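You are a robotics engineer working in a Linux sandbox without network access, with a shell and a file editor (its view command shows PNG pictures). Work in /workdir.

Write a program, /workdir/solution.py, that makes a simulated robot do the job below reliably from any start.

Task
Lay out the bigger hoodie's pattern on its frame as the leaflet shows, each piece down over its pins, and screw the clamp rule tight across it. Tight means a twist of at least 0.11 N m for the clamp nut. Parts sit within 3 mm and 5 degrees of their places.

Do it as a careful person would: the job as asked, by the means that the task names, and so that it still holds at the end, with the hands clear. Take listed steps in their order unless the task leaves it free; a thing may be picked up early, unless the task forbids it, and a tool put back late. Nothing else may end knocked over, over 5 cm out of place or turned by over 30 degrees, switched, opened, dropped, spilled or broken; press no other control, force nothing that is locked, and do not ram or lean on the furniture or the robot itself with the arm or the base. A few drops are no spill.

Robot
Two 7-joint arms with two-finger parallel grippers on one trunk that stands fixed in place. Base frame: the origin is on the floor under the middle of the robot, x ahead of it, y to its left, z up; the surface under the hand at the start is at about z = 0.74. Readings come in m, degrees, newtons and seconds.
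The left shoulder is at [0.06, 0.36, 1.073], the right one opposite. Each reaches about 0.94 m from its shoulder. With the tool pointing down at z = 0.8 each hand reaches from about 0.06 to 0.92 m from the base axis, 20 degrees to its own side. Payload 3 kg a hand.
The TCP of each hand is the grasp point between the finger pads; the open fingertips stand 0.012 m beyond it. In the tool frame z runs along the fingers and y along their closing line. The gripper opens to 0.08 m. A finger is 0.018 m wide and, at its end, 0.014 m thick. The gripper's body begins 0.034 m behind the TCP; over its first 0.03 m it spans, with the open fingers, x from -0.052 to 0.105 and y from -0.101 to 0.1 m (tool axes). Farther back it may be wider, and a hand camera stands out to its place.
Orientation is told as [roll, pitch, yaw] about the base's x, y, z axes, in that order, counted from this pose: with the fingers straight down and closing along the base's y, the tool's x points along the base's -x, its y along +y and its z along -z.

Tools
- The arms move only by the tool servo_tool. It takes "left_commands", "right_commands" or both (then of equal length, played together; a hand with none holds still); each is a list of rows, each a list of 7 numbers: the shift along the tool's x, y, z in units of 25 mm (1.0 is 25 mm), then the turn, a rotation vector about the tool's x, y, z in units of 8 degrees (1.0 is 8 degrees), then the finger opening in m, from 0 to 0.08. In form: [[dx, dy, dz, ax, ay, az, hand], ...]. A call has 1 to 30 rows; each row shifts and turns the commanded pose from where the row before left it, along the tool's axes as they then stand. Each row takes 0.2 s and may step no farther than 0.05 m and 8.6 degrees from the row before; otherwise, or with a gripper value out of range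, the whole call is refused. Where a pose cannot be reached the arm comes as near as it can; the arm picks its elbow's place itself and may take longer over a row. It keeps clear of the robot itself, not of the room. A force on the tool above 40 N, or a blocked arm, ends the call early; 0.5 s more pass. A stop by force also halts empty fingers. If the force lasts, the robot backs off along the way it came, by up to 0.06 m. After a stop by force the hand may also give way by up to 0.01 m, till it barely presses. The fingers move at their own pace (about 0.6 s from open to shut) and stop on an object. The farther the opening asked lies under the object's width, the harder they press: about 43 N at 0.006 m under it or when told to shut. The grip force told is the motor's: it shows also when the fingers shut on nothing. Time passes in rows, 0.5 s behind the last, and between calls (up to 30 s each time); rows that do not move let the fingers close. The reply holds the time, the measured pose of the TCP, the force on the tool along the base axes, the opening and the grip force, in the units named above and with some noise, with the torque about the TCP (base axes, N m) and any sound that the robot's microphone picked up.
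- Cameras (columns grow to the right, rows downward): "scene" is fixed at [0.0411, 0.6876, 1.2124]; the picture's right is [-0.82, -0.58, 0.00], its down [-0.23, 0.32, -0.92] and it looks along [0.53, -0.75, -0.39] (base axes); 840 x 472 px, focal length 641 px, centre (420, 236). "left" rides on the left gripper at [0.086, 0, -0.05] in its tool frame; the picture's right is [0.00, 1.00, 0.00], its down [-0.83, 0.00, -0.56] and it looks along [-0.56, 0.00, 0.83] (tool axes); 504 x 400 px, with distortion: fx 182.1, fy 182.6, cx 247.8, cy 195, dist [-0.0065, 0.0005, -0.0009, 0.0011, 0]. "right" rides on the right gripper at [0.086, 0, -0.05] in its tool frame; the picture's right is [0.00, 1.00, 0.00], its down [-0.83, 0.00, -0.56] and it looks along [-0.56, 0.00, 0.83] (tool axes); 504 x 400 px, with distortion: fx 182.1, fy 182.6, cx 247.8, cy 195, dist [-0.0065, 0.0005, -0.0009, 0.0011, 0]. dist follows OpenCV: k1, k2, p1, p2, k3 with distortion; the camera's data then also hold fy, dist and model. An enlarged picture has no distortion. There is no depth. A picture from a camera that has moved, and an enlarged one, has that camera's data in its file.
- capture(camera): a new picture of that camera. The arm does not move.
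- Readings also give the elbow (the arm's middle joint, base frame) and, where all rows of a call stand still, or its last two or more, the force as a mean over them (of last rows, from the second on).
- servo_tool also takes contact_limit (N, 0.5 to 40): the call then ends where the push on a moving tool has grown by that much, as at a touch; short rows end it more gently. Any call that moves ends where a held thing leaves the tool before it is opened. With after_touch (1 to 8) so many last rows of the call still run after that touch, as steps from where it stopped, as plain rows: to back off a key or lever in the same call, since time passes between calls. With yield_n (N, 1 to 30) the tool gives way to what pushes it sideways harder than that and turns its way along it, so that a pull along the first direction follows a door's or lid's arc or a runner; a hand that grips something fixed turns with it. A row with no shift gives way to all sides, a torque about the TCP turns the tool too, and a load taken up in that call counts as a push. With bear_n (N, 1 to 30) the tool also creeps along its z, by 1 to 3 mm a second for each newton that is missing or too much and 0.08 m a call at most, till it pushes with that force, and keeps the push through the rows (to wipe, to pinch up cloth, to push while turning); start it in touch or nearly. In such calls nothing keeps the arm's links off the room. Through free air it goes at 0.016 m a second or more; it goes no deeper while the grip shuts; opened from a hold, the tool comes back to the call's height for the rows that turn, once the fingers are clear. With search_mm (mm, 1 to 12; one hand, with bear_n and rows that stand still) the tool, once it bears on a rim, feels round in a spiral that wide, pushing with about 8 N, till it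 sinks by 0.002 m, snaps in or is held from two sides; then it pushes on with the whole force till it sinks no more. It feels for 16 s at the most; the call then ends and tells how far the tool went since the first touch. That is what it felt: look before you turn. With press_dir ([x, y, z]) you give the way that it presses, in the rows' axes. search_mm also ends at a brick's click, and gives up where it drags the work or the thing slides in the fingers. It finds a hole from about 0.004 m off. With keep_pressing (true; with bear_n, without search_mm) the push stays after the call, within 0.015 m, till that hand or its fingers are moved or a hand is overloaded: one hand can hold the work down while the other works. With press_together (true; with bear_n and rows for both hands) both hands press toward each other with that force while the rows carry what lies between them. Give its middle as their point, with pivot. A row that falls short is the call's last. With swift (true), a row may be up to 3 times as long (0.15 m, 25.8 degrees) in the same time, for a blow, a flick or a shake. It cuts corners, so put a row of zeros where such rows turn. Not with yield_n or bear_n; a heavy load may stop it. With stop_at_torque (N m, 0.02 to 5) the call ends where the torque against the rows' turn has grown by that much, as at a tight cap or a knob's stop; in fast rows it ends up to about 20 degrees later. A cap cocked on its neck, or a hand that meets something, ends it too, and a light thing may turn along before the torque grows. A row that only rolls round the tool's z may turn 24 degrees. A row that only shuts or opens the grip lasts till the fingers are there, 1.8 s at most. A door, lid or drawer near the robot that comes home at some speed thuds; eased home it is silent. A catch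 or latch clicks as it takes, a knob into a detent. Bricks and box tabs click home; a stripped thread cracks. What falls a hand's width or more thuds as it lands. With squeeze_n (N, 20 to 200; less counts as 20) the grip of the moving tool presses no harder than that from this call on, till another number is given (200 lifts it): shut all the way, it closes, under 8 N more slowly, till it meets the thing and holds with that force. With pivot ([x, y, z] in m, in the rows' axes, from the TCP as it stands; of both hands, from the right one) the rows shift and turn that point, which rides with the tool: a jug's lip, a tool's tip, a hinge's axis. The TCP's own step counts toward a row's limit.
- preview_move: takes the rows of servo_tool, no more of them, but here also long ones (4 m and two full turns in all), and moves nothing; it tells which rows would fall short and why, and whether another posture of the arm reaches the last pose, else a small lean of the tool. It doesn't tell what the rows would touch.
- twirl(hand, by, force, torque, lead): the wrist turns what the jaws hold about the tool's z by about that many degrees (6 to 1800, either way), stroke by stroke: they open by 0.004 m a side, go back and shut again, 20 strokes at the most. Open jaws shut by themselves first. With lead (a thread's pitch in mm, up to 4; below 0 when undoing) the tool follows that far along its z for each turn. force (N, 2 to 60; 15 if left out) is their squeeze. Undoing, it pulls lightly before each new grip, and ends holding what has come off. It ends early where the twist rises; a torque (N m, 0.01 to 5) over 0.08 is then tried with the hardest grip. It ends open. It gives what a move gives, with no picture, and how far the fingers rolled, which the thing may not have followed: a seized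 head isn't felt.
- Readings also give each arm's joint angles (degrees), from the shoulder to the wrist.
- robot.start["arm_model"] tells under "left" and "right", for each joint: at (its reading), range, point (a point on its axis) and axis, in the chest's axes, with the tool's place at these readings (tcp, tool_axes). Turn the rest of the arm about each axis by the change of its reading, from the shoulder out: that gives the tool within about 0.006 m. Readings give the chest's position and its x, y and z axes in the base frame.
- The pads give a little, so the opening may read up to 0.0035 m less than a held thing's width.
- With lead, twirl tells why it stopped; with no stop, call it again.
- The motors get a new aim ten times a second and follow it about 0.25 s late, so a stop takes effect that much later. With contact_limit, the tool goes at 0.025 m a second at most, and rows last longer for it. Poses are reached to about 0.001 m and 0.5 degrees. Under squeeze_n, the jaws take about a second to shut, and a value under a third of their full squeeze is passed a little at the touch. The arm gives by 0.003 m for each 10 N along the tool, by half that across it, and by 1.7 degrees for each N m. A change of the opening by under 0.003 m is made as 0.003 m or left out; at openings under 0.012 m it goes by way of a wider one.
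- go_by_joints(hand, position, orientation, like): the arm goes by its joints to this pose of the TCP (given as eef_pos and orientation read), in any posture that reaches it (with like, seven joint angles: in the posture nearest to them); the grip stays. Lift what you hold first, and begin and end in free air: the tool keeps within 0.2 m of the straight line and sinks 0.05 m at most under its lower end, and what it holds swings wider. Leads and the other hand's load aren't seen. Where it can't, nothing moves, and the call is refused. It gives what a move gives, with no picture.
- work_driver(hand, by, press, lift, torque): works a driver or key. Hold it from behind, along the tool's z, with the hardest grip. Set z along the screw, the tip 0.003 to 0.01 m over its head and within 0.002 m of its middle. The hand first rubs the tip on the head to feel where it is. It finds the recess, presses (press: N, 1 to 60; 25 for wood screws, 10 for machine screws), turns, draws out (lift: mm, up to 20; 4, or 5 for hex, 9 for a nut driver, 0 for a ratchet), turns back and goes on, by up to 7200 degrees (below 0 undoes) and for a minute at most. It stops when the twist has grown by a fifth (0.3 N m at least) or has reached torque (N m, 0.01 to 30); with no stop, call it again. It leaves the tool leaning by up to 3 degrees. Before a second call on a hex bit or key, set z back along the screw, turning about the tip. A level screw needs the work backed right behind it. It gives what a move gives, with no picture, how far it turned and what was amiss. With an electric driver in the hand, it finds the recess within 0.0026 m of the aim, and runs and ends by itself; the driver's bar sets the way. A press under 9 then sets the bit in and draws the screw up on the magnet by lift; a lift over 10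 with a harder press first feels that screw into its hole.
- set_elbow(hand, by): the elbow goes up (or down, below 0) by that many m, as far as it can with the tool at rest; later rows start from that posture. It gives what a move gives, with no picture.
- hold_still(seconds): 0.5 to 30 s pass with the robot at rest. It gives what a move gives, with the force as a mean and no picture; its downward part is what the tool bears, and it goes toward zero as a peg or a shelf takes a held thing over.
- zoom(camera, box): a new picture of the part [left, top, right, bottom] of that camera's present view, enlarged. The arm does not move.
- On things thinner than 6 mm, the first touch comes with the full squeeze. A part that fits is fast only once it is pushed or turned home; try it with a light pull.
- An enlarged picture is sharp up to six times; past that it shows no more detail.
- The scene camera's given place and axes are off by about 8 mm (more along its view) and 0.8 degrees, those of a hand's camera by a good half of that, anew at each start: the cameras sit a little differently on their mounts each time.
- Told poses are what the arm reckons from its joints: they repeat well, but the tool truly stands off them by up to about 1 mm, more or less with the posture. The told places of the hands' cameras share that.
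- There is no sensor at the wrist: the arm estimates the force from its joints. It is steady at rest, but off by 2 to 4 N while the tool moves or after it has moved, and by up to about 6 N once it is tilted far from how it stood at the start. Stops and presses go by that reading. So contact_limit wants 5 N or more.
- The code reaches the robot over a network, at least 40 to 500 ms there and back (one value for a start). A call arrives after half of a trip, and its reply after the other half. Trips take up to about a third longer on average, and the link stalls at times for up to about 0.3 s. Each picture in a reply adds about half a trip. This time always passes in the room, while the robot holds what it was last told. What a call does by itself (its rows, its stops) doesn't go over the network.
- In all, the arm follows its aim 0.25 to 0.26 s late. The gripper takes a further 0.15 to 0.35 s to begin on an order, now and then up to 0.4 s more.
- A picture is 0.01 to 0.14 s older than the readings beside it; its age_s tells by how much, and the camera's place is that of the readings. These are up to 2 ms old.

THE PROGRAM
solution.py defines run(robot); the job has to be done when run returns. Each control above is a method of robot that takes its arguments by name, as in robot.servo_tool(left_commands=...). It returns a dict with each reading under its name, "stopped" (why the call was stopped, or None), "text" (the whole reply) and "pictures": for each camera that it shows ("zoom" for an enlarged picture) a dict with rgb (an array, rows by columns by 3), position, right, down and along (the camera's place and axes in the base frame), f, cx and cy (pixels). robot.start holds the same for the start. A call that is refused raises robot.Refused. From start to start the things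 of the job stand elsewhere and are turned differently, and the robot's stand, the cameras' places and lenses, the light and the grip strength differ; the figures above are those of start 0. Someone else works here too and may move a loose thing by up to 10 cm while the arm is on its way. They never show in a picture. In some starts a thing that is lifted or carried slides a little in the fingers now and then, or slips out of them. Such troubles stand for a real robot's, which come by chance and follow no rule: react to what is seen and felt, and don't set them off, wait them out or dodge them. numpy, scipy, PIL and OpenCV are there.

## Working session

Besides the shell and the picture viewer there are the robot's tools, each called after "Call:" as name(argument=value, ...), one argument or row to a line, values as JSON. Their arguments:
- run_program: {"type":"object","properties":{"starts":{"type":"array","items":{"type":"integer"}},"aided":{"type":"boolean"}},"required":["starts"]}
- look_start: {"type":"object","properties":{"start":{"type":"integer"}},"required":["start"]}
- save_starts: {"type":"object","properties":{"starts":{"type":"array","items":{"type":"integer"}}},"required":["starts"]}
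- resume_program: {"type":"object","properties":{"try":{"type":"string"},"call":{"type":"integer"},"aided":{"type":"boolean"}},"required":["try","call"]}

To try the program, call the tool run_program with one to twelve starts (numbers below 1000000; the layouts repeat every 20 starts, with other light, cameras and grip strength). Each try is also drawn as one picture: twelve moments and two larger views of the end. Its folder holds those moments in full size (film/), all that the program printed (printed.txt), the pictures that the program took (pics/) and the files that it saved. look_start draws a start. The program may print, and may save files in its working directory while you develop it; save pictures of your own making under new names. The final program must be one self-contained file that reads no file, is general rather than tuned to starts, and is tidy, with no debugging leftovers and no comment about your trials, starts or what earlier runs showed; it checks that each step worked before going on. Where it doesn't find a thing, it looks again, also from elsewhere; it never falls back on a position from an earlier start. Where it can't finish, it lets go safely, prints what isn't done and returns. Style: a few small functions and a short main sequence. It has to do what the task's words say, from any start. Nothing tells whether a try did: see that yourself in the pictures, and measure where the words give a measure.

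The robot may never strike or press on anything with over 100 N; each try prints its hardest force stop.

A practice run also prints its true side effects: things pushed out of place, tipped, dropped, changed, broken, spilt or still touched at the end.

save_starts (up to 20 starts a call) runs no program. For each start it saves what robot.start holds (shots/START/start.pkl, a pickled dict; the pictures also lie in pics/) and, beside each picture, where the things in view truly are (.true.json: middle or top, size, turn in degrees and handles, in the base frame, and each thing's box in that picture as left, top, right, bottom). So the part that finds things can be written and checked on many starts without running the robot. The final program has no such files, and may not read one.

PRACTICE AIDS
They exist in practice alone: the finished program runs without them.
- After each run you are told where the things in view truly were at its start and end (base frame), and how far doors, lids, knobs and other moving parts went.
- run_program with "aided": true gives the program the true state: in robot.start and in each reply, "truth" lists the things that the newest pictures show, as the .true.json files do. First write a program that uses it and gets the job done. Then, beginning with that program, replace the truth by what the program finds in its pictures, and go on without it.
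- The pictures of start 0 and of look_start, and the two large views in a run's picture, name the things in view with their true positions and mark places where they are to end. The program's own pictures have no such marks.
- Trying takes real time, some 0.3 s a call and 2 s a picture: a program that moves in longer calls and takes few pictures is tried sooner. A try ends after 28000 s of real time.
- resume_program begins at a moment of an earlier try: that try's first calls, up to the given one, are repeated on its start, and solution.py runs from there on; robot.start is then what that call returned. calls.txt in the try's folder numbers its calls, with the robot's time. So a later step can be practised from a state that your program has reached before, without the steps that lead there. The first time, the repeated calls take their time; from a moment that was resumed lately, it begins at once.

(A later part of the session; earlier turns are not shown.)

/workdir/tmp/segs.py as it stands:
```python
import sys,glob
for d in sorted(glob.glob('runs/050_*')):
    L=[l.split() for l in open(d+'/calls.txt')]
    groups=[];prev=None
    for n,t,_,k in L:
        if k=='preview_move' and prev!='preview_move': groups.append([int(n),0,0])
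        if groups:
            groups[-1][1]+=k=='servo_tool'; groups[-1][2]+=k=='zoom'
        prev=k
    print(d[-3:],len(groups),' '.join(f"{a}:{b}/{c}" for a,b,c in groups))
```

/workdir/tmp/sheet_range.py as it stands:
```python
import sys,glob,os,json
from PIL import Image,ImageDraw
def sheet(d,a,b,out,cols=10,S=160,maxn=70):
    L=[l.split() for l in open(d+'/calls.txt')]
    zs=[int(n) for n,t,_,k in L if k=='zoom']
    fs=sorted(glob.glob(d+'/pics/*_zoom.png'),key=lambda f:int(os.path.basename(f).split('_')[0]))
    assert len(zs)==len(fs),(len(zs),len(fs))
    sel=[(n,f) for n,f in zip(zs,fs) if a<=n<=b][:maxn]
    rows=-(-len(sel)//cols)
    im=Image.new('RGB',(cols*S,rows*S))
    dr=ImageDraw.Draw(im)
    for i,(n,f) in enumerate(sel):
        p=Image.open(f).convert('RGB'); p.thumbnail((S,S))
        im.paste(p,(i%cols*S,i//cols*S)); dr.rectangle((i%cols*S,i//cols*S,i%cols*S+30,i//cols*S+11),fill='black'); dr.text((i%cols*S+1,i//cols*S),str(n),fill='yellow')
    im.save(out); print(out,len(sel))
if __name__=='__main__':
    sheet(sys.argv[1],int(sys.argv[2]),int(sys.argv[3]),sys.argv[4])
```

Call:
run_program(
  starts=[320,322,323,324,325,326,328,330,332,334,337,339],
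)

```text
start 320: the program ran to its end; ended at 1676 s after 820 calls; force stops 0; side effects: none; picture: runs/050_start320/film.png
truly, at the start (base frame, m): front piece middle [0.5, 0.265, 0.76], turned -86.0 degrees; front piece middle [0.68, -0.255, 0.76], turned -93.0 degrees; yoke piece middle [0.71, -0.34, 0.76], turned -78.0 degrees; yoke piece middle [0.62, 0.175, 0.76], turned -98.0 degrees; side panel middle [0.51, 0.195, 0.76], turned -93.0 degrees; side panel middle [0.464, -0.389, 0.76], turned 142.0 degrees; sleeve piece middle [0.51, -0.255, 0.76], turned -87.0 degrees; sleeve piece middle [0.63, 0.265, 0.76], turned -94.0 degrees; cuff piece middle [0.581, 0.368, 0.751], turned -159.0 degrees; cuff piece middle [0.585, -0.34, 0.76], turned -104.0 degrees; hood half middle [0.705, 0.185, 0.76], turned -75.0 degrees; hood half middle [0.595, -0.265, 0.76], turned -110.0 degrees; centre strip middle [0.5, -0.312, 0.76], turned -90.0 degrees; neck insert middle [0.647, -0.34, 0.76], turned -65.0 degrees; hood gusset middle [0.51, 0.15, 0.76], turned -85.0 degrees; hem band middle [0.476, -0.102, 0.76], turned -90.0 degrees
truly, at the end (base frame, m): front piece middle [0.581, -0.075, 0.774], turned -90.0 degrees; front piece middle [0.581, -0.004, 0.774], turned -90.0 degrees; yoke piece middle [0.651, -0.074, 0.774], turned -90.0 degrees; yoke piece middle [0.65, -0.004, 0.774], turned -90.0 degrees; side panel middle [0.581, 0.033, 0.774], turned -90.0 degrees; side panel middle [0.581, -0.111, 0.774], turned -89.0 degrees; sleeve piece middle [0.606, -0.143, 0.774], turned -90.0 degrees; sleeve piece middle [0.604, 0.065, 0.774], turned -90.0 degrees; cuff piece middle [0.543, 0.066, 0.774], turned 90.0 degrees; cuff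 piece middle [0.544, -0.145, 0.774], turned -89.0 degrees; hood half middle [0.7, -0.07, 0.774], turned -90.0 degrees; hood half middle [0.699, -0.008, 0.774], turned -90.0 degrees; centre strip middle [0.581, -0.039, 0.774], turned -90.0 degrees; neck insert middle [0.65, -0.039, 0.774], turned -89.0 degrees; hood gusset middle [0.699, -0.039, 0.774], turned -90.0 degrees; hem band middle [0.524, -0.039, 0.774], turned -90.0 degrees
Done: the pattern is laid out and the clamp rule is screwed tight.

start 322: the program ran to its end; ended at 1341 s after 837 calls; force stops 0; side effects: none; picture: runs/050_start322/film.png
truly, at the start (base frame, m): front piece middle [0.4, 0.215, 0.76], turned -86.0 degrees; front piece middle [0.58, -0.305, 0.76], turned -93.0 degrees; yoke piece middle [0.621, -0.379, 0.76], turned -5.0 degrees; yoke piece middle [0.52, 0.125, 0.76], turned -98.0 degrees; side panel middle [0.489, 0.346, 0.751], turned -25.0 degrees; side panel middle [0.582, -0.514, 0.751], turned -162.0 degrees; sleeve piece middle [0.41, -0.305, 0.76], turned -87.0 degrees; sleeve piece middle [0.53, 0.215, 0.76], turned -94.0 degrees; cuff piece middle [0.619, 0.248, 0.76], turned 22.0 degrees; cuff piece middle [0.485, -0.39, 0.76], turned -104.0 degrees; hood half middle [0.605, 0.135, 0.76], turned -75.0 degrees; hood half middle [0.495, -0.315, 0.76], turned -110.0 degrees; centre strip middle [0.4, -0.362, 0.76], turned -90.0 degrees; neck insert middle [0.547, -0.39, 0.76], turned -65.0 degrees; hood gusset middle [0.41, 0.1, 0.76], turned -85.0 degrees; hem band middle [0.376, -0.152, 0.76], turned -90.0 degrees
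truly, at the end (base frame, m): front piece middle [0.481, -0.125, 0.774], turned -90.0 degrees; front piece middle [0.481, -0.053, 0.774], turned -90.0 degrees; yoke piece middle [0.551, -0.124, 0.774], turned -90.0 degrees; yoke piece middle [0.551, -0.054, 0.774], turned -90.0 degrees; side panel middle [0.481, -0.017, 0.774], turned -90.0 degrees; side panel middle [0.481, -0.161, 0.774], turned -90.0 degrees; sleeve piece middle [0.505, -0.194, 0.774], turned -90.0 degrees; sleeve piece middle [0.505, 0.016, 0.774], turned -90.0 degrees; cuff piece middle [0.444, 0.016, 0.774], turned -89.0 degrees; cuff piece middle [0.444, -0.194, 0.774], turned -90.0 degrees; hood half middle [0.599, -0.12, 0.774], turned -90.0 degrees; hood half middle [0.599, -0.058, 0.774], turned -90.0 degrees; centre strip middle [0.481, -0.089, 0.774], turned -90.0 degrees; neck insert middle [0.55, -0.089, 0.774], turned -90.0 degrees; hood gusset middle [0.6, -0.089, 0.774], turned -90.0 degrees; hem band middle [0.424, -0.089, 0.774], turned -90.0 degrees
Done: the pattern is laid out and the clamp rule is screwed tight.

start 323: the program ran to its end; ended at 1404 s after 799 calls; force stops 0; side effects: none; picture: runs/050_start323/film.png
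truly, at the start (base frame, m): front piece middle [0.45, 0.215, 0.76], turned -86.0 degrees; front piece middle [0.63, -0.305, 0.76], turned -93.0 degrees; yoke piece middle [0.66, -0.39, 0.76], turned -78.0 degrees; yoke piece middle [0.57, 0.125, 0.76], turned -98.0 degrees; side panel middle [0.46, 0.145, 0.76], turned -93.0 degrees; side panel middle [0.467, -0.499, 0.751], turned 131.0 degrees; sleeve piece middle [0.46, -0.305, 0.76], turned -87.0 degrees; sleeve piece middle [0.58, 0.215, 0.76], turned -94.0 degrees; cuff piece middle [0.722, 0.168, 0.76], turned -108.0 degrees; cuff piece middle [0.535, -0.39, 0.76], turned -104.0 degrees; hood half middle [0.655, 0.135, 0.76], turned -75.0 degrees; hood half middle [0.545, -0.315, 0.76], turned -110.0 degrees; centre strip middle [0.45, -0.362, 0.76], turned -90.0 degrees; neck insert middle [0.597, -0.39, 0.76], turned -65.0 degrees; hood gusset middle [0.492, 0.104, 0.76], turned 84.0 degrees; hem band middle [0.426, -0.152, 0.76], turned -90.0 degrees
truly, at the end (base frame, m): front piece middle [0.53, -0.127, 0.774], turned -90.0 degrees; front piece middle [0.53, -0.056, 0.774], turned -90.0 degrees; yoke piece middle [0.599, -0.126, 0.774], turned -90.0 degrees; yoke piece middle [0.599, -0.055, 0.774], turned -90.0 degrees; side panel middle [0.53, -0.019, 0.774], turned -90.0 degrees; side panel middle [0.53, -0.162, 0.774], turned -90.0 degrees; sleeve piece middle [0.555, -0.195, 0.774], turned -89.0 degrees; sleeve piece middle [0.553, 0.013, 0.774], turned -89.0 degrees; cuff piece middle [0.492, 0.014, 0.774], turned -90.0 degrees; cuff piece middle [0.493, -0.197, 0.774], turned -90.0 degrees; hood half middle [0.648, -0.121, 0.774], turned -90.0 degrees; hood half middle [0.648, -0.059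, 0.774], turned -89.0 degrees; centre strip middle [0.53, -0.091, 0.774], turned -90.0 degrees; neck insert middle [0.599, -0.09, 0.774], turned -90.0 degrees; hood gusset middle [0.648, -0.09, 0.774], turned 90.0 degrees; hem band middle [0.473, -0.092, 0.774], turned -90.0 degrees
Done: the pattern is laid out and the clamp rule is screwed tight.

start 324: the program ran to its end; ended at 6606 s after 4206 calls; force stops 0; side effects: pattern nut on the floor; picture: runs/050_start324/film.png
truly, at the start (base frame, m): front piece middle [0.45, 0.265, 0.76], turned -86.0 degrees; front piece middle [0.63, -0.255, 0.76], turned -93.0 degrees; yoke piece middle [0.66, -0.34, 0.76], turned -78.0 degrees; yoke piece middle [0.556, 0.165, 0.76], turned 12.0 degrees; side panel middle [0.46, 0.195, 0.76], turned -93.0 degrees; side panel middle [0.489, -0.463, 0.751], turned -36.0 degrees; sleeve piece middle [0.46, -0.255, 0.76], turned -87.0 degrees; sleeve piece middle [0.58, 0.265, 0.76], turned -94.0 degrees; cuff piece middle [0.746, 0.292, 0.76], turned -90.0 degrees; cuff piece middle [0.535, -0.34, 0.76], turned -104.0 degrees; hood half middle [0.655, 0.185, 0.76], turned -75.0 degrees; hood half middle [0.545, -0.265, 0.76], turned -110.0 degrees; centre strip middle [0.45, -0.312, 0.76], turned -90.0 degrees; neck insert middle [0.597, -0.34, 0.76], turned -65.0 degrees; hood gusset middle [0.46, 0.15, 0.76], turned -85.0 degrees; hem band middle [0.426, -0.102, 0.76], turned -90.0 degrees
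truly, at the end (base frame, m): front piece middle [0.532, -0.076, 0.774], turned -90.0 degrees; front piece middle [0.532, -0.004, 0.774], turned -90.0 degrees; yoke piece middle [0.601, -0.075, 0.774], turned -90.0 degrees; yoke piece middle [0.602, -0.004, 0.774], turned -89.0 degrees; side panel middle [0.532, 0.031, 0.774], turned -90.0 degrees; side panel middle [0.532, -0.111, 0.774], turned -90.0 degrees; sleeve piece middle [0.556, -0.145, 0.774], turned -90.0 degrees; sleeve piece middle [0.556, 0.065, 0.774], turned -90.0 degrees; cuff piece middle [0.495, 0.065, 0.774], turned -91.0 degrees; cuff piece middle [0.495, -0.145, 0.774], turned -89.0 degrees; hood half middle [0.65, -0.071, 0.774], turned -90.0 degrees; hood half middle [0.65, -0.009, 0.774], turned -90.0 degrees; centre strip middle [0.532, -0.04, 0.774], turned -90.0 degrees; neck insert middle [0.601, -0.04, 0.774], turned -90.0 degrees; hood gusset middle [0.651, -0.04, 0.774], turned -90.0 degrees; hem band middle [0.475, -0.04, 0.774], turned -90.0 degrees
Stopped: not to be seen: clamp nut. Not done: lay the clamp nut, lay the clamp nut, screw the clamp rule tight.

start 325: the program ran to its end; ended at 1445 s after 838 calls; force stops 0; side effects: none; picture: runs/050_start325/film.png
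truly, at the start (base frame, m): front piece middle [0.35, 0.265, 0.76], turned -86.0 degrees; front piece middle [0.53, -0.255, 0.76], turned -93.0 degrees; yoke piece middle [0.56, -0.34, 0.76], turned -78.0 degrees; yoke piece middle [0.47, 0.175, 0.76], turned -98.0 degrees; side panel middle [0.36, 0.195, 0.76], turned -93.0 degrees; side panel middle [0.423, -0.467, 0.751], turned -111.0 degrees; sleeve piece middle [0.36, -0.255, 0.76], turned -87.0 degrees; sleeve piece middle [0.48, 0.265, 0.76], turned -94.0 degrees; cuff piece middle [0.583, 0.384, 0.751], turned -179.0 degrees; cuff piece middle [0.435, -0.34, 0.76], turned -104.0 degrees; hood half middle [0.555, 0.185, 0.76], turned -75.0 degrees; hood half middle [0.445, -0.265, 0.76], turned -110.0 degrees; centre strip middle [0.35, -0.312, 0.76], turned -90.0 degrees; neck insert middle [0.497, -0.34, 0.76], turned -65.0 degrees; hood gusset middle [0.386, 0.149, 0.76], turned 71.0 degrees; hem band middle [0.326, -0.102, 0.76], turned -90.0 degrees
truly, at the end (base frame, m): front piece middle [0.429, -0.074, 0.774], turned -90.0 degrees; front piece middle [0.43, -0.003, 0.774], turned -90.0 degrees; yoke piece middle [0.499, -0.074, 0.774], turned -90.0 degrees; yoke piece middle [0.499, -0.003, 0.774], turned -90.0 degrees; side panel middle [0.429, 0.033, 0.774], turned -90.0 degrees; side panel middle [0.43, -0.11, 0.774], turned -90.0 degrees; sleeve piece middle [0.454, -0.143, 0.774], turned -89.0 degrees; sleeve piece middle [0.453, 0.066, 0.774], turned -90.0 degrees; cuff piece middle [0.392, 0.066, 0.774], turned 90.0 degrees; cuff piece middle [0.393, -0.144, 0.774], turned -89.0 degrees; hood half middle [0.548, -0.069, 0.774], turned -90.0 degrees; hood half middle [0.548, -0.007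, 0.774], turned -90.0 degrees; centre strip middle [0.43, -0.038, 0.774], turned -90.0 degrees; neck insert middle [0.499, -0.038, 0.774], turned -90.0 degrees; hood gusset middle [0.548, -0.038, 0.774], turned 90.0 degrees; hem band middle [0.372, -0.039, 0.774], turned -90.0 degrees
Done: the pattern is laid out and the clamp rule is screwed tight.

start 326: the program ran to its end; ended at 1483 s after 826 calls; force stops 0; side effects: none; picture: runs/050_start326/film.png
truly, at the start (base frame, m): front piece middle [0.35, 0.265, 0.76], turned -86.0 degrees; front piece middle [0.53, -0.255, 0.76], turned -93.0 degrees; yoke piece middle [0.56, -0.34, 0.76], turned -78.0 degrees; yoke piece middle [0.47, 0.175, 0.76], turned -98.0 degrees; side panel middle [0.477, 0.382, 0.751], turned 98.0 degrees; side panel middle [0.318, -0.443, 0.751], turned -48.0 degrees; sleeve piece middle [0.36, -0.255, 0.76], turned -87.0 degrees; sleeve piece middle [0.48, 0.265, 0.76], turned -94.0 degrees; cuff piece middle [0.626, 0.239, 0.76], turned 61.0 degrees; cuff piece middle [0.435, -0.34, 0.76], turned -104.0 degrees; hood half middle [0.555, 0.185, 0.76], turned -75.0 degrees; hood half middle [0.445, -0.265, 0.76], turned -110.0 degrees; centre strip middle [0.35, -0.312, 0.76], turned -90.0 degrees; neck insert middle [0.497, -0.34, 0.76], turned -65.0 degrees; hood gusset middle [0.328, 0.048, 0.76], turned -165.0 degrees; hem band middle [0.326, -0.102, 0.76], turned -90.0 degrees
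truly, at the end (base frame, m): front piece middle [0.43, -0.075, 0.774], turned -90.0 degrees; front piece middle [0.43, -0.004, 0.774], turned -90.0 degrees; yoke piece middle [0.5, -0.075, 0.774], turned -90.0 degrees; yoke piece middle [0.499, -0.003, 0.774], turned -90.0 degrees; side panel middle [0.429, 0.032, 0.774], turned -90.0 degrees; side panel middle [0.43, -0.111, 0.774], turned -90.0 degrees; sleeve piece middle [0.455, -0.144, 0.774], turned -90.0 degrees; sleeve piece middle [0.453, 0.065, 0.774], turned -89.0 degrees; cuff piece middle [0.392, 0.066, 0.774], turned 89.0 degrees; cuff piece middle [0.394, -0.144, 0.774], turned -90.0 degrees; hood half middle [0.549, -0.07, 0.774], turned -90.0 degrees; hood half middle [0.548, -0.008, 0.774], turned -89.0 degrees; centre strip middle [0.43, -0.039, 0.774], turned -90.0 degrees; neck insert middle [0.5, -0.039, 0.774], turned -90.0 degrees; hood gusset middle [0.549, -0.039, 0.774], turned 91.0 degrees; hem band middle [0.373, -0.04, 0.774], turned -90.0 degrees
Done: the pattern is laid out and the clamp rule is screwed tight.

start 328: the program ran to its end; ended at 1329 s after 831 calls; force stops 0; side effects: none; picture: runs/050_start328/film.png
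truly, at the start (base frame, m): front piece middle [0.35, 0.265, 0.76], turned -86.0 degrees; front piece middle [0.53, -0.255, 0.76], turned -93.0 degrees; yoke piece middle [0.56, -0.34, 0.76], turned -78.0 degrees; yoke piece middle [0.426, 0.154, 0.76], turned -5.0 degrees; side panel middle [0.493, 0.374, 0.751], turned -73.0 degrees; side panel middle [0.402, -0.418, 0.757], turned 129.0 degrees; sleeve piece middle [0.36, -0.255, 0.76], turned -87.0 degrees; sleeve piece middle [0.48, 0.265, 0.76], turned -94.0 degrees; cuff piece middle [0.612, 0.298, 0.76], turned -24.0 degrees; cuff piece middle [0.435, -0.34, 0.76], turned -104.0 degrees; hood half middle [0.555, 0.185, 0.76], turned -75.0 degrees; hood half middle [0.445, -0.265, 0.76], turned -110.0 degrees; centre strip middle [0.35, -0.312, 0.76], turned -90.0 degrees; neck insert middle [0.497, -0.34, 0.76], turned -65.0 degrees; hood gusset middle [0.315, 0.184, 0.76], turned 154.0 degrees; hem band middle [0.326, -0.102, 0.76], turned -90.0 degrees
truly, at the end (base frame, m): front piece middle [0.431, -0.075, 0.774], turned -90.0 degrees; front piece middle [0.43, -0.005, 0.774], turned -90.0 degrees; yoke piece middle [0.5, -0.075, 0.774], turned -90.0 degrees; yoke piece middle [0.499, -0.004, 0.774], turned -90.0 degrees; side panel middle [0.43, 0.031, 0.774], turned -90.0 degrees; side panel middle [0.431, -0.111, 0.774], turned -90.0 degrees; sleeve piece middle [0.455, -0.144, 0.774], turned -89.0 degrees; sleeve piece middle [0.454, 0.065, 0.774], turned -90.0 degrees; cuff piece middle [0.393, 0.065, 0.774], turned -90.0 degrees; cuff piece middle [0.394, -0.145, 0.774], turned -90.0 degrees; hood half middle [0.549, -0.07, 0.774], turned -90.0 degrees; hood half middle [0.549, -0.008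, 0.774], turned -90.0 degrees; centre strip middle [0.43, -0.039, 0.774], turned -90.0 degrees; neck insert middle [0.5, -0.04, 0.774], turned -89.0 degrees; hood gusset middle [0.549, -0.039, 0.774], turned 90.0 degrees; hem band middle [0.373, -0.04, 0.774], turned -90.0 degrees
Done: the pattern is laid out and the clamp rule is screwed tight.

start 330: the program ran to its end; ended at 1607 s after 857 calls; force stops 0; side effects: none; picture: runs/050_start330/film.png
truly, at the start (base frame, m): front piece middle [0.5, 0.215, 0.76], turned -86.0 degrees; front piece middle [0.68, -0.305, 0.76], turned -93.0 degrees; yoke piece middle [0.71, -0.39, 0.76], turned -78.0 degrees; yoke piece middle [0.62, 0.125, 0.76], turned -98.0 degrees; side panel middle [0.635, 0.356, 0.751], turned -96.0 degrees; side panel middle [0.548, -0.485, 0.756], turned -164.0 degrees; sleeve piece middle [0.51, -0.305, 0.76], turned -87.0 degrees; sleeve piece middle [0.63, 0.215, 0.76], turned -94.0 degrees; cuff piece middle [0.674, 0.283, 0.751], turned 163.0 degrees; cuff piece middle [0.585, -0.39, 0.76], turned -104.0 degrees; hood half middle [0.705, 0.135, 0.76], turned -75.0 degrees; hood half middle [0.595, -0.315, 0.76], turned -110.0 degrees; centre strip middle [0.5, -0.362, 0.76], turned -90.0 degrees; neck insert middle [0.647, -0.39, 0.76], turned -65.0 degrees; hood gusset middle [0.51, 0.1, 0.76], turned -85.0 degrees; hem band middle [0.476, -0.152, 0.76], turned -90.0 degrees
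truly, at the end (base frame, m): front piece middle [0.58, -0.126, 0.774], turned -90.0 degrees; front piece middle [0.58, -0.055, 0.774], turned -90.0 degrees; yoke piece middle [0.649, -0.126, 0.774], turned -90.0 degrees; yoke piece middle [0.649, -0.056, 0.774], turned -90.0 degrees; side panel middle [0.58, -0.019, 0.774], turned -90.0 degrees; side panel middle [0.581, -0.162, 0.774], turned -90.0 degrees; sleeve piece middle [0.605, -0.195, 0.774], turned -90.0 degrees; sleeve piece middle [0.604, 0.013, 0.774], turned -90.0 degrees; cuff piece middle [0.543, 0.014, 0.774], turned -90.0 degrees; cuff piece middle [0.543, -0.196, 0.774], turned -90.0 degrees; hood half middle [0.699, -0.122, 0.774], turned -90.0 degrees; hood half middle [0.699, -0.06, 0.774], turned -90.0 degrees; centre strip middle [0.58, -0.091, 0.774], turned -90.0 degrees; neck insert middle [0.649, -0.091, 0.774], turned -89.0 degrees; hood gusset middle [0.699, -0.091, 0.774], turned -90.0 degrees; hem band middle [0.523, -0.091, 0.774], turned -90.0 degrees
Done: the pattern is laid out and the clamp rule is screwed tight.

start 332: the program ran to its end; ended at 1652 s after 880 calls; force stops 0; side effects: none; picture: runs/050_start332/film.png
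truly, at the start (base frame, m): front piece middle [0.55, 0.315, 0.76], turned -86.0 degrees; front piece middle [0.73, -0.205, 0.76], turned -93.0 degrees; yoke piece middle [0.76, -0.29, 0.76], turned -78.0 degrees; yoke piece middle [0.67, 0.225, 0.76], turned -98.0 degrees; side panel middle [0.784, 0.364, 0.76], turned 173.0 degrees; side panel middle [0.513, -0.367, 0.756], turned -120.0 degrees; sleeve piece middle [0.56, -0.205, 0.76], turned -87.0 degrees; sleeve piece middle [0.68, 0.315, 0.76], turned -94.0 degrees; cuff piece middle [0.637, 0.432, 0.751], turned 96.0 degrees; cuff piece middle [0.635, -0.29, 0.76], turned -104.0 degrees; hood half middle [0.755, 0.235, 0.76], turned -75.0 degrees; hood half middle [0.645, -0.215, 0.76], turned -110.0 degrees; centre strip middle [0.55, -0.262, 0.76], turned -90.0 degrees; neck insert middle [0.697, -0.29, 0.76], turned -65.0 degrees; hood gusset middle [0.537, 0.239, 0.76], turned -61.0 degrees; hem band middle [0.526, -0.052, 0.76], turned -90.0 degrees
truly, at the end (base frame, m): front piece middle [0.63, -0.026, 0.774], turned -91.0 degrees; front piece middle [0.631, 0.045, 0.774], turned -90.0 degrees; yoke piece middle [0.7, -0.026, 0.774], turned -91.0 degrees; yoke piece middle [0.7, 0.045, 0.774], turned -90.0 degrees; side panel middle [0.631, 0.081, 0.774], turned -90.0 degrees; side panel middle [0.63, -0.061, 0.774], turned -91.0 degrees; sleeve piece middle [0.654, -0.095, 0.774], turned -90.0 degrees; sleeve piece middle [0.655, 0.115, 0.774], turned -91.0 degrees; cuff piece middle [0.594, 0.116, 0.774], turned 90.0 degrees; cuff piece middle [0.592, -0.095, 0.774], turned -91.0 degrees; hood half middle [0.749, -0.022, 0.774], turned -90.0 degrees; hood half middle [0.749, 0.04, 0.774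], turned -90.0 degrees; centre strip middle [0.63, 0.01, 0.774], turned -90.0 degrees; neck insert middle [0.7, 0.01, 0.774], turned -91.0 degrees; hood gusset middle [0.749, 0.009, 0.774], turned -91.0 degrees; hem band middle [0.574, 0.01, 0.774], turned -91.0 degrees
Done: the pattern is laid out and the clamp rule is screwed tight.

start 334: the program ran to its end; ended at 1456 s after 924 calls; force stops 0; side effects: none; picture: runs/050_start334/film.png
truly, at the start (base frame, m): front piece middle [0.35, 0.365, 0.76], turned -86.0 degrees; front piece middle [0.53, -0.155, 0.76], turned -93.0 degrees; yoke piece middle [0.578, -0.248, 0.76], turned 117.0 degrees; yoke piece middle [0.47, 0.275, 0.76], turned -98.0 degrees; side panel middle [0.36, 0.295, 0.76], turned -93.0 degrees; side panel middle [0.323, -0.32, 0.751], turned -65.0 degrees; sleeve piece middle [0.36, -0.155, 0.76], turned -87.0 degrees; sleeve piece middle [0.48, 0.365, 0.76], turned -94.0 degrees; cuff piece middle [0.554, 0.471, 0.751], turned -26.0 degrees; cuff piece middle [0.435, -0.24, 0.76], turned -104.0 degrees; hood half middle [0.555, 0.285, 0.76], turned -75.0 degrees; hood half middle [0.445, -0.165, 0.76], turned -110.0 degrees; centre strip middle [0.35, -0.212, 0.76], turned -90.0 degrees; neck insert middle [0.497, -0.24, 0.76], turned -65.0 degrees; hood gusset middle [0.36, 0.25, 0.76], turned -85.0 degrees; hem band middle [0.326, -0.002, 0.76], turned -90.0 degrees
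truly, at the end (base frame, m): front piece middle [0.43, 0.025, 0.774], turned -90.0 degrees; front piece middle [0.429, 0.096, 0.774], turned -90.0 degrees; yoke piece middle [0.499, 0.024, 0.774], turned -90.0 degrees; yoke piece middle [0.499, 0.096, 0.774], turned -89.0 degrees; side panel middle [0.429, 0.132, 0.774], turned -90.0 degrees; side panel middle [0.43, -0.011, 0.774], turned -89.0 degrees; sleeve piece middle [0.454, -0.045, 0.774], turned -90.0 degrees; sleeve piece middle [0.454, 0.165, 0.774], turned -90.0 degrees; cuff piece middle [0.392, 0.165, 0.774], turned -90.0 degrees; cuff piece middle [0.393, -0.045, 0.774], turned -90.0 degrees; hood half middle [0.548, 0.029, 0.774], turned -90.0 degrees; hood half middle [0.548, 0.091, 0.774], turned -90.0 degrees; centre strip middle [0.43, 0.06, 0.774], turned -91.0 degrees; neck insert middle [0.499, 0.061, 0.774], turned -90.0 degrees; hood gusset middle [0.548, 0.06, 0.774], turned -90.0 degrees; hem band middle [0.372, 0.06, 0.774], turned -90.0 degrees
Done: the pattern is laid out and the clamp rule is screwed tight.

start 337: the program ran to its end; ended at 1430 s after 845 calls; force stops 0; side effects: none; picture: runs/050_start337/film.png
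truly, at the start (base frame, m): front piece middle [0.45, 0.215, 0.76], turned -86.0 degrees; front piece middle [0.63, -0.305, 0.76], turned -93.0 degrees; yoke piece middle [0.66, -0.39, 0.76], turned -78.0 degrees; yoke piece middle [0.57, 0.125, 0.76], turned -98.0 degrees; side panel middle [0.642, 0.323, 0.751], turned 72.0 degrees; side panel middle [0.481, -0.483, 0.756], turned -173.0 degrees; sleeve piece middle [0.408, -0.291, 0.76], turned 93.0 degrees; sleeve piece middle [0.58, 0.215, 0.76], turned -94.0 degrees; cuff piece middle [0.742, 0.188, 0.76], turned 41.0 degrees; cuff piece middle [0.535, -0.39, 0.76], turned -104.0 degrees; hood half middle [0.655, 0.135, 0.76], turned -75.0 degrees; hood half middle [0.545, -0.315, 0.76], turned -110.0 degrees; centre strip middle [0.45, -0.362, 0.76], turned -90.0 degrees; neck insert middle [0.597, -0.39, 0.76], turned -65.0 degrees; hood gusset middle [0.424, 0.004, 0.76], turned 177.0 degrees; hem band middle [0.426, -0.152, 0.76], turned -90.0 degrees
truly, at the end (base frame, m): front piece middle [0.53, -0.125, 0.774], turned -90.0 degrees; front piece middle [0.53, -0.054, 0.774], turned -90.0 degrees; yoke piece middle [0.599, -0.125, 0.774], turned -91.0 degrees; yoke piece middle [0.599, -0.054, 0.774], turned -90.0 degrees; side panel middle [0.53, -0.018, 0.774], turned -90.0 degrees; side panel middle [0.53, -0.161, 0.774], turned -90.0 degrees; sleeve piece middle [0.554, -0.195, 0.774], turned -90.0 degrees; sleeve piece middle [0.554, 0.014, 0.774], turned -90.0 degrees; cuff piece middle [0.493, 0.016, 0.774], turned 90.0 degrees; cuff piece middle [0.493, -0.195, 0.774], turned -90.0 degrees; hood half middle [0.649, -0.121, 0.774], turned -91.0 degrees; hood half middle [0.649, -0.059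, 0.774], turned -90.0 degrees; centre strip middle [0.53, -0.09, 0.774], turned -90.0 degrees; neck insert middle [0.6, -0.09, 0.774], turned -90.0 degrees; hood gusset middle [0.648, -0.09, 0.774], turned 90.0 degrees; hem band middle [0.473, -0.089, 0.774], turned -90.0 degrees
Done: the pattern is laid out and the clamp rule is screwed tight.

start 339: the program ran to its end; ended at 1293 s after 812 calls; force stops 0; side effects: none; picture: runs/050_start339/film.png
truly, at the start (base frame, m): front piece middle [0.5, 0.265, 0.76], turned -86.0 degrees; front piece middle [0.68, -0.255, 0.76], turned -93.0 degrees; yoke piece middle [0.71, -0.34, 0.76], turned -78.0 degrees; yoke piece middle [0.62, 0.175, 0.76], turned -98.0 degrees; side panel middle [0.414, 0.191, 0.756], turned -179.0 degrees; side panel middle [0.478, -0.394, 0.76], turned 26.0 degrees; sleeve piece middle [0.51, -0.255, 0.76], turned -87.0 degrees; sleeve piece middle [0.63, 0.265, 0.76], turned -94.0 degrees; cuff piece middle [0.715, 0.353, 0.751], turned -14.0 degrees; cuff piece middle [0.585, -0.34, 0.76], turned -104.0 degrees; hood half middle [0.705, 0.185, 0.76], turned -75.0 degrees; hood half middle [0.595, -0.265, 0.76], turned -110.0 degrees; centre strip middle [0.5, -0.312, 0.76], turned -90.0 degrees; neck insert middle [0.647, -0.34, 0.76], turned -65.0 degrees; hood gusset middle [0.475, 0.168, 0.76], turned 37.0 degrees; hem band middle [0.476, -0.102, 0.76], turned -90.0 degrees
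truly, at the end (base frame, m): front piece middle [0.581, -0.075, 0.774], turned -90.0 degrees; front piece middle [0.581, -0.004, 0.774], turned -90.0 degrees; yoke piece middle [0.651, -0.075, 0.774], turned -90.0 degrees; yoke piece middle [0.65, -0.004, 0.774], turned -90.0 degrees; side panel middle [0.581, 0.031, 0.774], turned -90.0 degrees; side panel middle [0.581, -0.112, 0.774], turned -90.0 degrees; sleeve piece middle [0.606, -0.144, 0.774], turned -89.0 degrees; sleeve piece middle [0.605, 0.065, 0.774], turned -90.0 degrees; cuff piece middle [0.544, 0.065, 0.774], turned -90.0 degrees; cuff piece middle [0.545, -0.145, 0.774], turned -90.0 degrees; hood half middle [0.7, -0.07, 0.774], turned -90.0 degrees; hood half middle [0.7, -0.009, 0.774], turned -90.0 degrees; centre strip middle [0.581, -0.04, 0.774], turned -90.0 degrees; neck insert middle [0.651, -0.039, 0.774], turned -90.0 degrees; hood gusset middle [0.699, -0.039, 0.774], turned 90.0 degrees; hem band middle [0.524, -0.04, 0.774], turned -90.0 degrees
Done: the pattern is laid out and the clamp rule is screwed tight.
```

```bash
cd /workdir; sed -i 's#runs/044_\*#runs/050_*#' tmp/segs.py; python3 tmp/segs.py; for d in runs/050_*; do echo -n "$(ls $d/pics | wc -l) "; done
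```

```text
320 20 128:16/8 153:26/10 190:15/8 214:23/8 246:18/8 273:20/8 302:27/10 340:5/5 351:19/8 379:17/8 405:22/10 438:23/8 470:22/8 501:15/8 525:27/10 563:16/8 588:22/25 636:27/10 674:18/8 701:72/40
322 19 128:16/8 153:23/8 185:17/8 211:25/8 245:22/8 276:21/8 306:15/8 330:17/10 358:24/10 393:25/10 429:32/14 476:25/8 510:22/8 541:26/10 578:28/10 617:18/25 661:18/8 688:16/8 720:70/40
323 19 135:16/8 160:21/8 190:26/10 227:16/8 252:17/8 278:18/8 305:19/10 335:21/8 365:16/10 392:17/8 418:22/8 449:26/8 484:14/8 507:26/10 544:23/8 576:19/25 621:18/8 648:17/8 674:78/40
324 24 159:23/8 191:19/8 219:16/8 244:30/12 287:25/14 327:17/8 353:27/12 393:19/8 421:20/8 450:21/8 480:20/8 509:16/8 534:13/8 556:14/8 579:22/10 612:5/5 623:14/6 644:21/25 691:23/10 725:126/141 994:6/3 1005:859/930 2809:328/368 3509:314/382
325 22 128:17/8 154:21/8 184:1/0 190:25/10 226:21/8 256:19/8 284:20/10 315:21/8 345:21/10 377:23/8 409:16/8 434:22/8 465:25/8 499:14/8 522:35/14 572:16/8 597:17/25 640:18/10 669:6/2 678:7/2 689:21/8 719:72/40
326 21 128:22/8 159:26/10 196:22/8 227:20/8 256:19/8 286:16/8 311:16/8 336:15/8 360:17/8 386:19/8 414:19/8 442:15/8 466:13/8 488:19/8 516:17/12 546:6/5 558:22/25 606:23/12 642:18/6 667:23/8 699:78/42
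328 22 170:21/8 200:14/8 223:16/8 248:13/8 270:15/8 294:15/10 320:19/8 348:17/8 374:17/8 400:20/8 429:20/8 458:22/10 491:14/8 514:15/8 538:26/10 575:14/25 615:21/10 647:24/8 680:6/2 689:7/2 700:5/3 709:75/40
330 21 127:21/8 157:15/8 181:21/10 213:14/8 236:22/8 267:18/8 294:25/8 328:14/8 351:18/8 378:24/8 411:20/10 442:25/14 482:14/6 503:17/8 529:25/10 565:19/8 593:18/6 618:22/25 666:28/14 709:14/8 732:78/40
332 21 168:23/10 202:22/10 235:18/10 264:25/8 298:25/8 332:20/10 363:25/10 399:18/8 426:14/8 449:14/8 472:21/8 502:19/10 532:24/10 567:16/8 592:14/8 615:20/25 661:31/14 707:10/2 720:8/2 732:20/8 761:72/40
334 25 186:24/10 221:24/8 254:20/8 283:17/8 309:20/8 338:17/8 364:24/8 397:23/8 429:23/8 461:15/8 485:20/8 514:20/10 545:24/10 580:19/8 608:13/8 630:27/27 685:20/8 714:8/2 725:7/2 736:3/3 743:5/5 754:17/8 780:6/2 789:10/4 805:72/40
337 20 128:18/8 155:12/6 174:24/10 209:21/8 239:21/10 271:20/8 300:21/8 330:19/10 360:25/10 396:22/10 429:17/8 455:19/8 483:20/8 512:21/8 542:20/8 571:17/8 597:19/25 642:28/14 685:25/8 719:77/42
339 20 131:22/8 162:23/10 196:19/8 224:24/8 257:23/12 293:20/10 324:20/10 355:19/8 383:7/5 396:23/10 430:18/8 457:19/8 485:20/8 514:16/10 541:22/8 572:16/8 597:17/25 640:17/8 666:20/8 695:70/40
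566 568 560 4184 572 584 618 596 634 656 584 576 
```

```bash
cd /workdir; md5sum solution.py tmp/final_050.py; awk '{d=$2-p; p=$2; if(($1>=722&&$1<=760)||($1>=985&&$1<=1030)) printf "%s %s %.1f | ", $1,substr($4,1,2),d}' runs/050_start324/calls.txt; echo; python3 - <<'E'
import sys; sys.path.insert(0,'/workdir/tmp')
from sheet_range import sheet
sheet('runs/050_start324',718,790,'tmp/r324a.png',cols=8,S=190,maxn=32)
sheet('runs/050_start324',975,1050,'tmp/r324b.png',cols=8,S=190,maxn=32)
E
```

```text
659a424668494453b22ebc1ce83835c6  solution.py
659a424668494453b22ebc1ce83835c6  tmp/final_050.py
722 zo 0.1 | 723 zo 0.7 | 724 se 5.1 | 725 pr 0.1 | 726 se 6.7 | 727 zo 0.0 | 728 se 1.5 | 729 se 1.6 | 730 zo 0.1 | 731 se 1.5 | 732 se 1.0 | 733 se 1.0 | 734 se 1.0 | 735 se 1.0 | 736 se 1.7 | 737 se 1.4 | 738 se 1.6 | 739 se 1.8 | 740 se 1.4 | 741 zo 0.1 | 742 se 6.0 | 743 se 0.8 | 744 go 5.5 | 745 se 4.1 | 746 zo 0.1 | 747 se 4.7 | 748 se 2.5 | 749 zo 0.1 | 750 zo 0.2 | 751 zo 0.1 | 752 se 2.0 | 753 zo 0.1 | 754 se 2.4 | 755 zo 0.1 | 756 zo 0.2 | 757 se 2.2 | 758 zo 0.1 | 759 se 3.7 | 760 se 3.7 | 985 se 1.5 | 986 zo 0.1 | 987 se 3.2 | 988 se 2.5 | 989 zo 0.1 | 990 zo 0.1 | 991 zo 1.5 | 992 se 3.6 | 993 zo 0.0 | 994 pr 5.7 | 995 se 1.5 | 996 zo 0.1 | 997 se 1.8 | 998 zo 0.1 | 999 se 3.8 | 1000 se 0.7 | 1001 go 1.4 | 1002 se 4.4 | 1003 zo 0.0 | 1004 se 7.3 | 1005 pr 0.1 | 1006 se 4.4 | 1007 zo 0.0 | 1008 se 2.6 | 1009 zo 0.1 | 1010 se 4.7 | 1011 se 3.6 | 1012 zo 0.1 | 1013 se 2.1 | 1014 zo 0.1 | 1015 zo 0.1 | 1016 se 1.9 | 1017 zo 0.1 | 1018 se 2.2 | 1019 zo 0.1 | 1020 se 2.3 | 1021 zo 0.1 | 1022 se 3.0 | 1023 se 3.7 | 1024 zo 0.1 | 1025 se 1.8 | 1026 zo 0.1 | 1027 se 4.2 | 1028 se 2.4 | 1029 zo 0.1 | 1030 se 1.7 | 
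tmp/r324a.png 28
tmp/r324b.png 32
```

View /workdir/tmp/r324a.png

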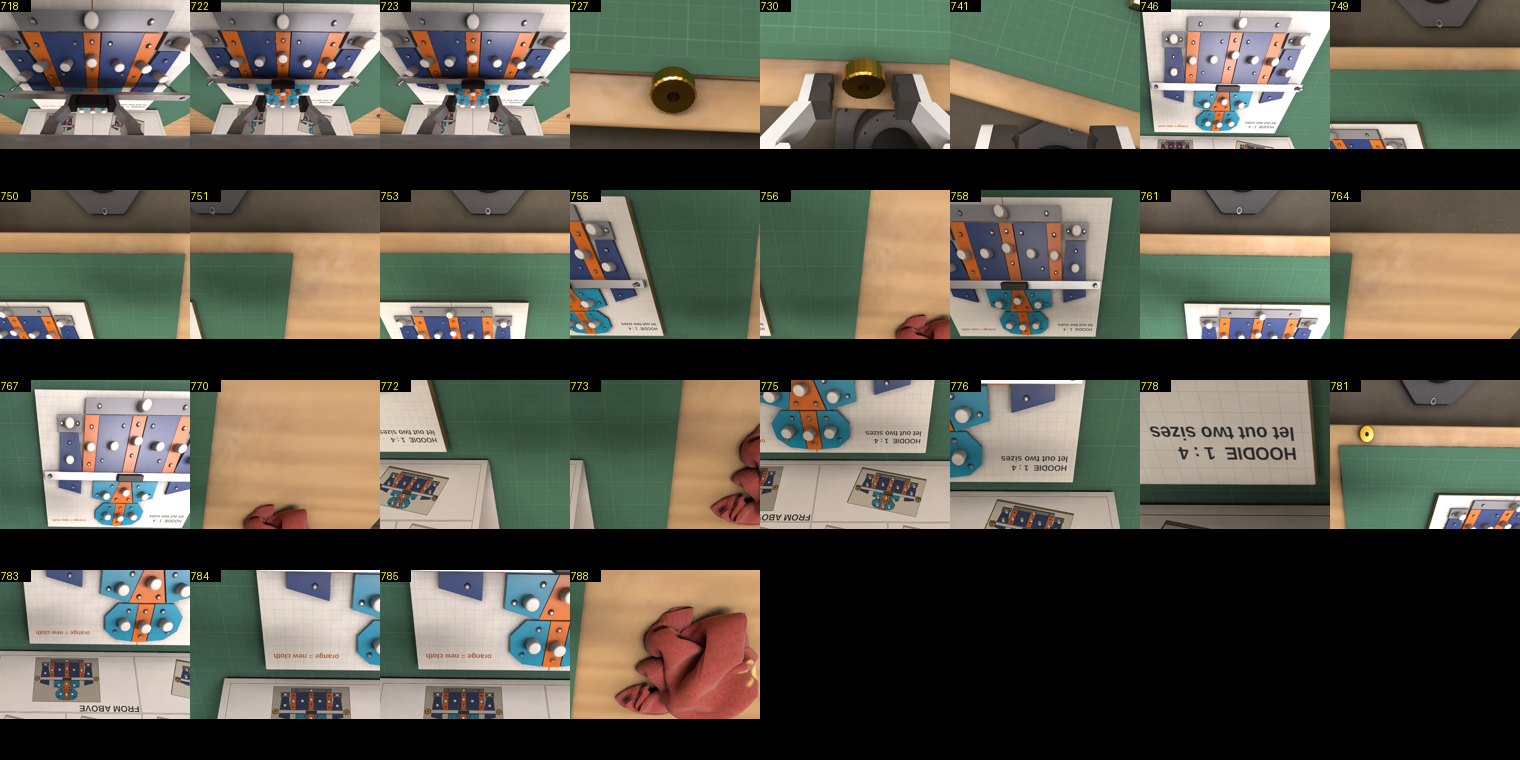

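View /workdir/tmp/r324b.png

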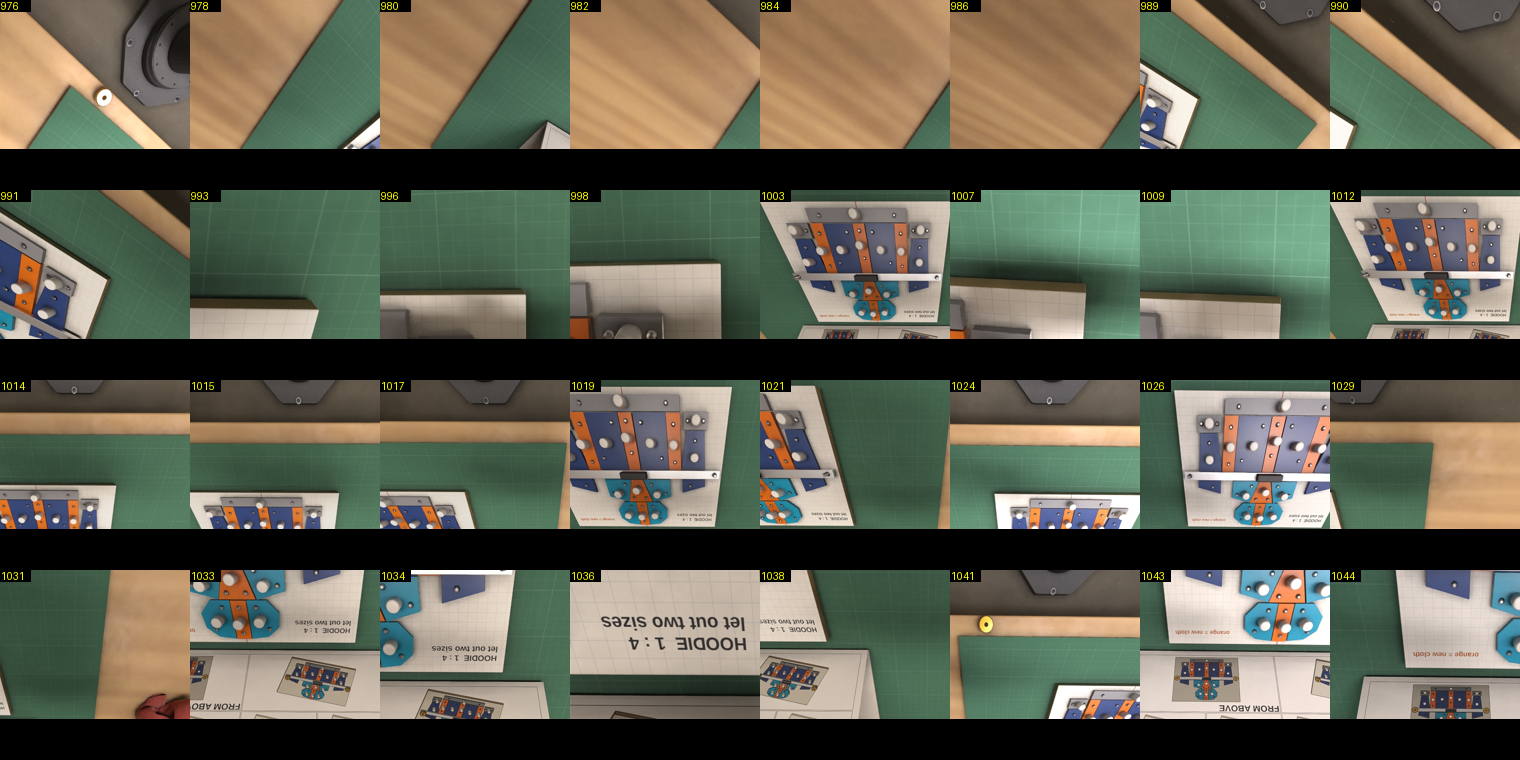

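```bash
cd /workdir; md5sum solution.py tmp/final_050.py; python3 dev/lint.py solution.py; wc -l solution.py; ls runs | grep ^050; sed -n '720,745p' runs/050_start324/calls.txt | cut -c1-260; cat runs/050_start324/printed.txt | tail -20
```

```text
659a424668494453b22ebc1ce83835c6  solution.py
659a424668494453b22ebc1ce83835c6  tmp/final_050.py
undefined []
unused ['__init__', '_', 'run']
unused attrs set()
1257 solution.py
050_start320
050_start322
050_start323
050_start324
050_start325
050_start326
050_start328
050_start330
050_start332
050_start334
050_start337
050_start339
720 886.2 s servo_tool
721 887.5 s servo_tool
722 887.6 s zoom
723 888.3 s zoom
724 893.4 s servo_tool
725 893.5 s preview_move
726 900.2 s servo_tool
727 900.2 s zoom
728 901.7 s servo_tool
729 903.3 s servo_tool
730 903.4 s zoom
731 904.9 s servo_tool
732 905.9 s servo_tool
733 906.9 s servo_tool
734 907.9 s servo_tool
735 908.9 s servo_tool
736 910.6 s servo_tool
737 912.0 s servo_tool
738 913.6 s servo_tool
739 915.4 s servo_tool
740 916.8 s servo_tool
741 916.9 s zoom
742 922.9 s servo_tool
743 923.7 s servo_tool
744 929.2 s go_by_joints
745 933.3 s servo_tool
Stopped: not to be seen: clamp nut. Not done: lay the clamp nut, lay the clamp nut, screw the clamp rule tight.
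```

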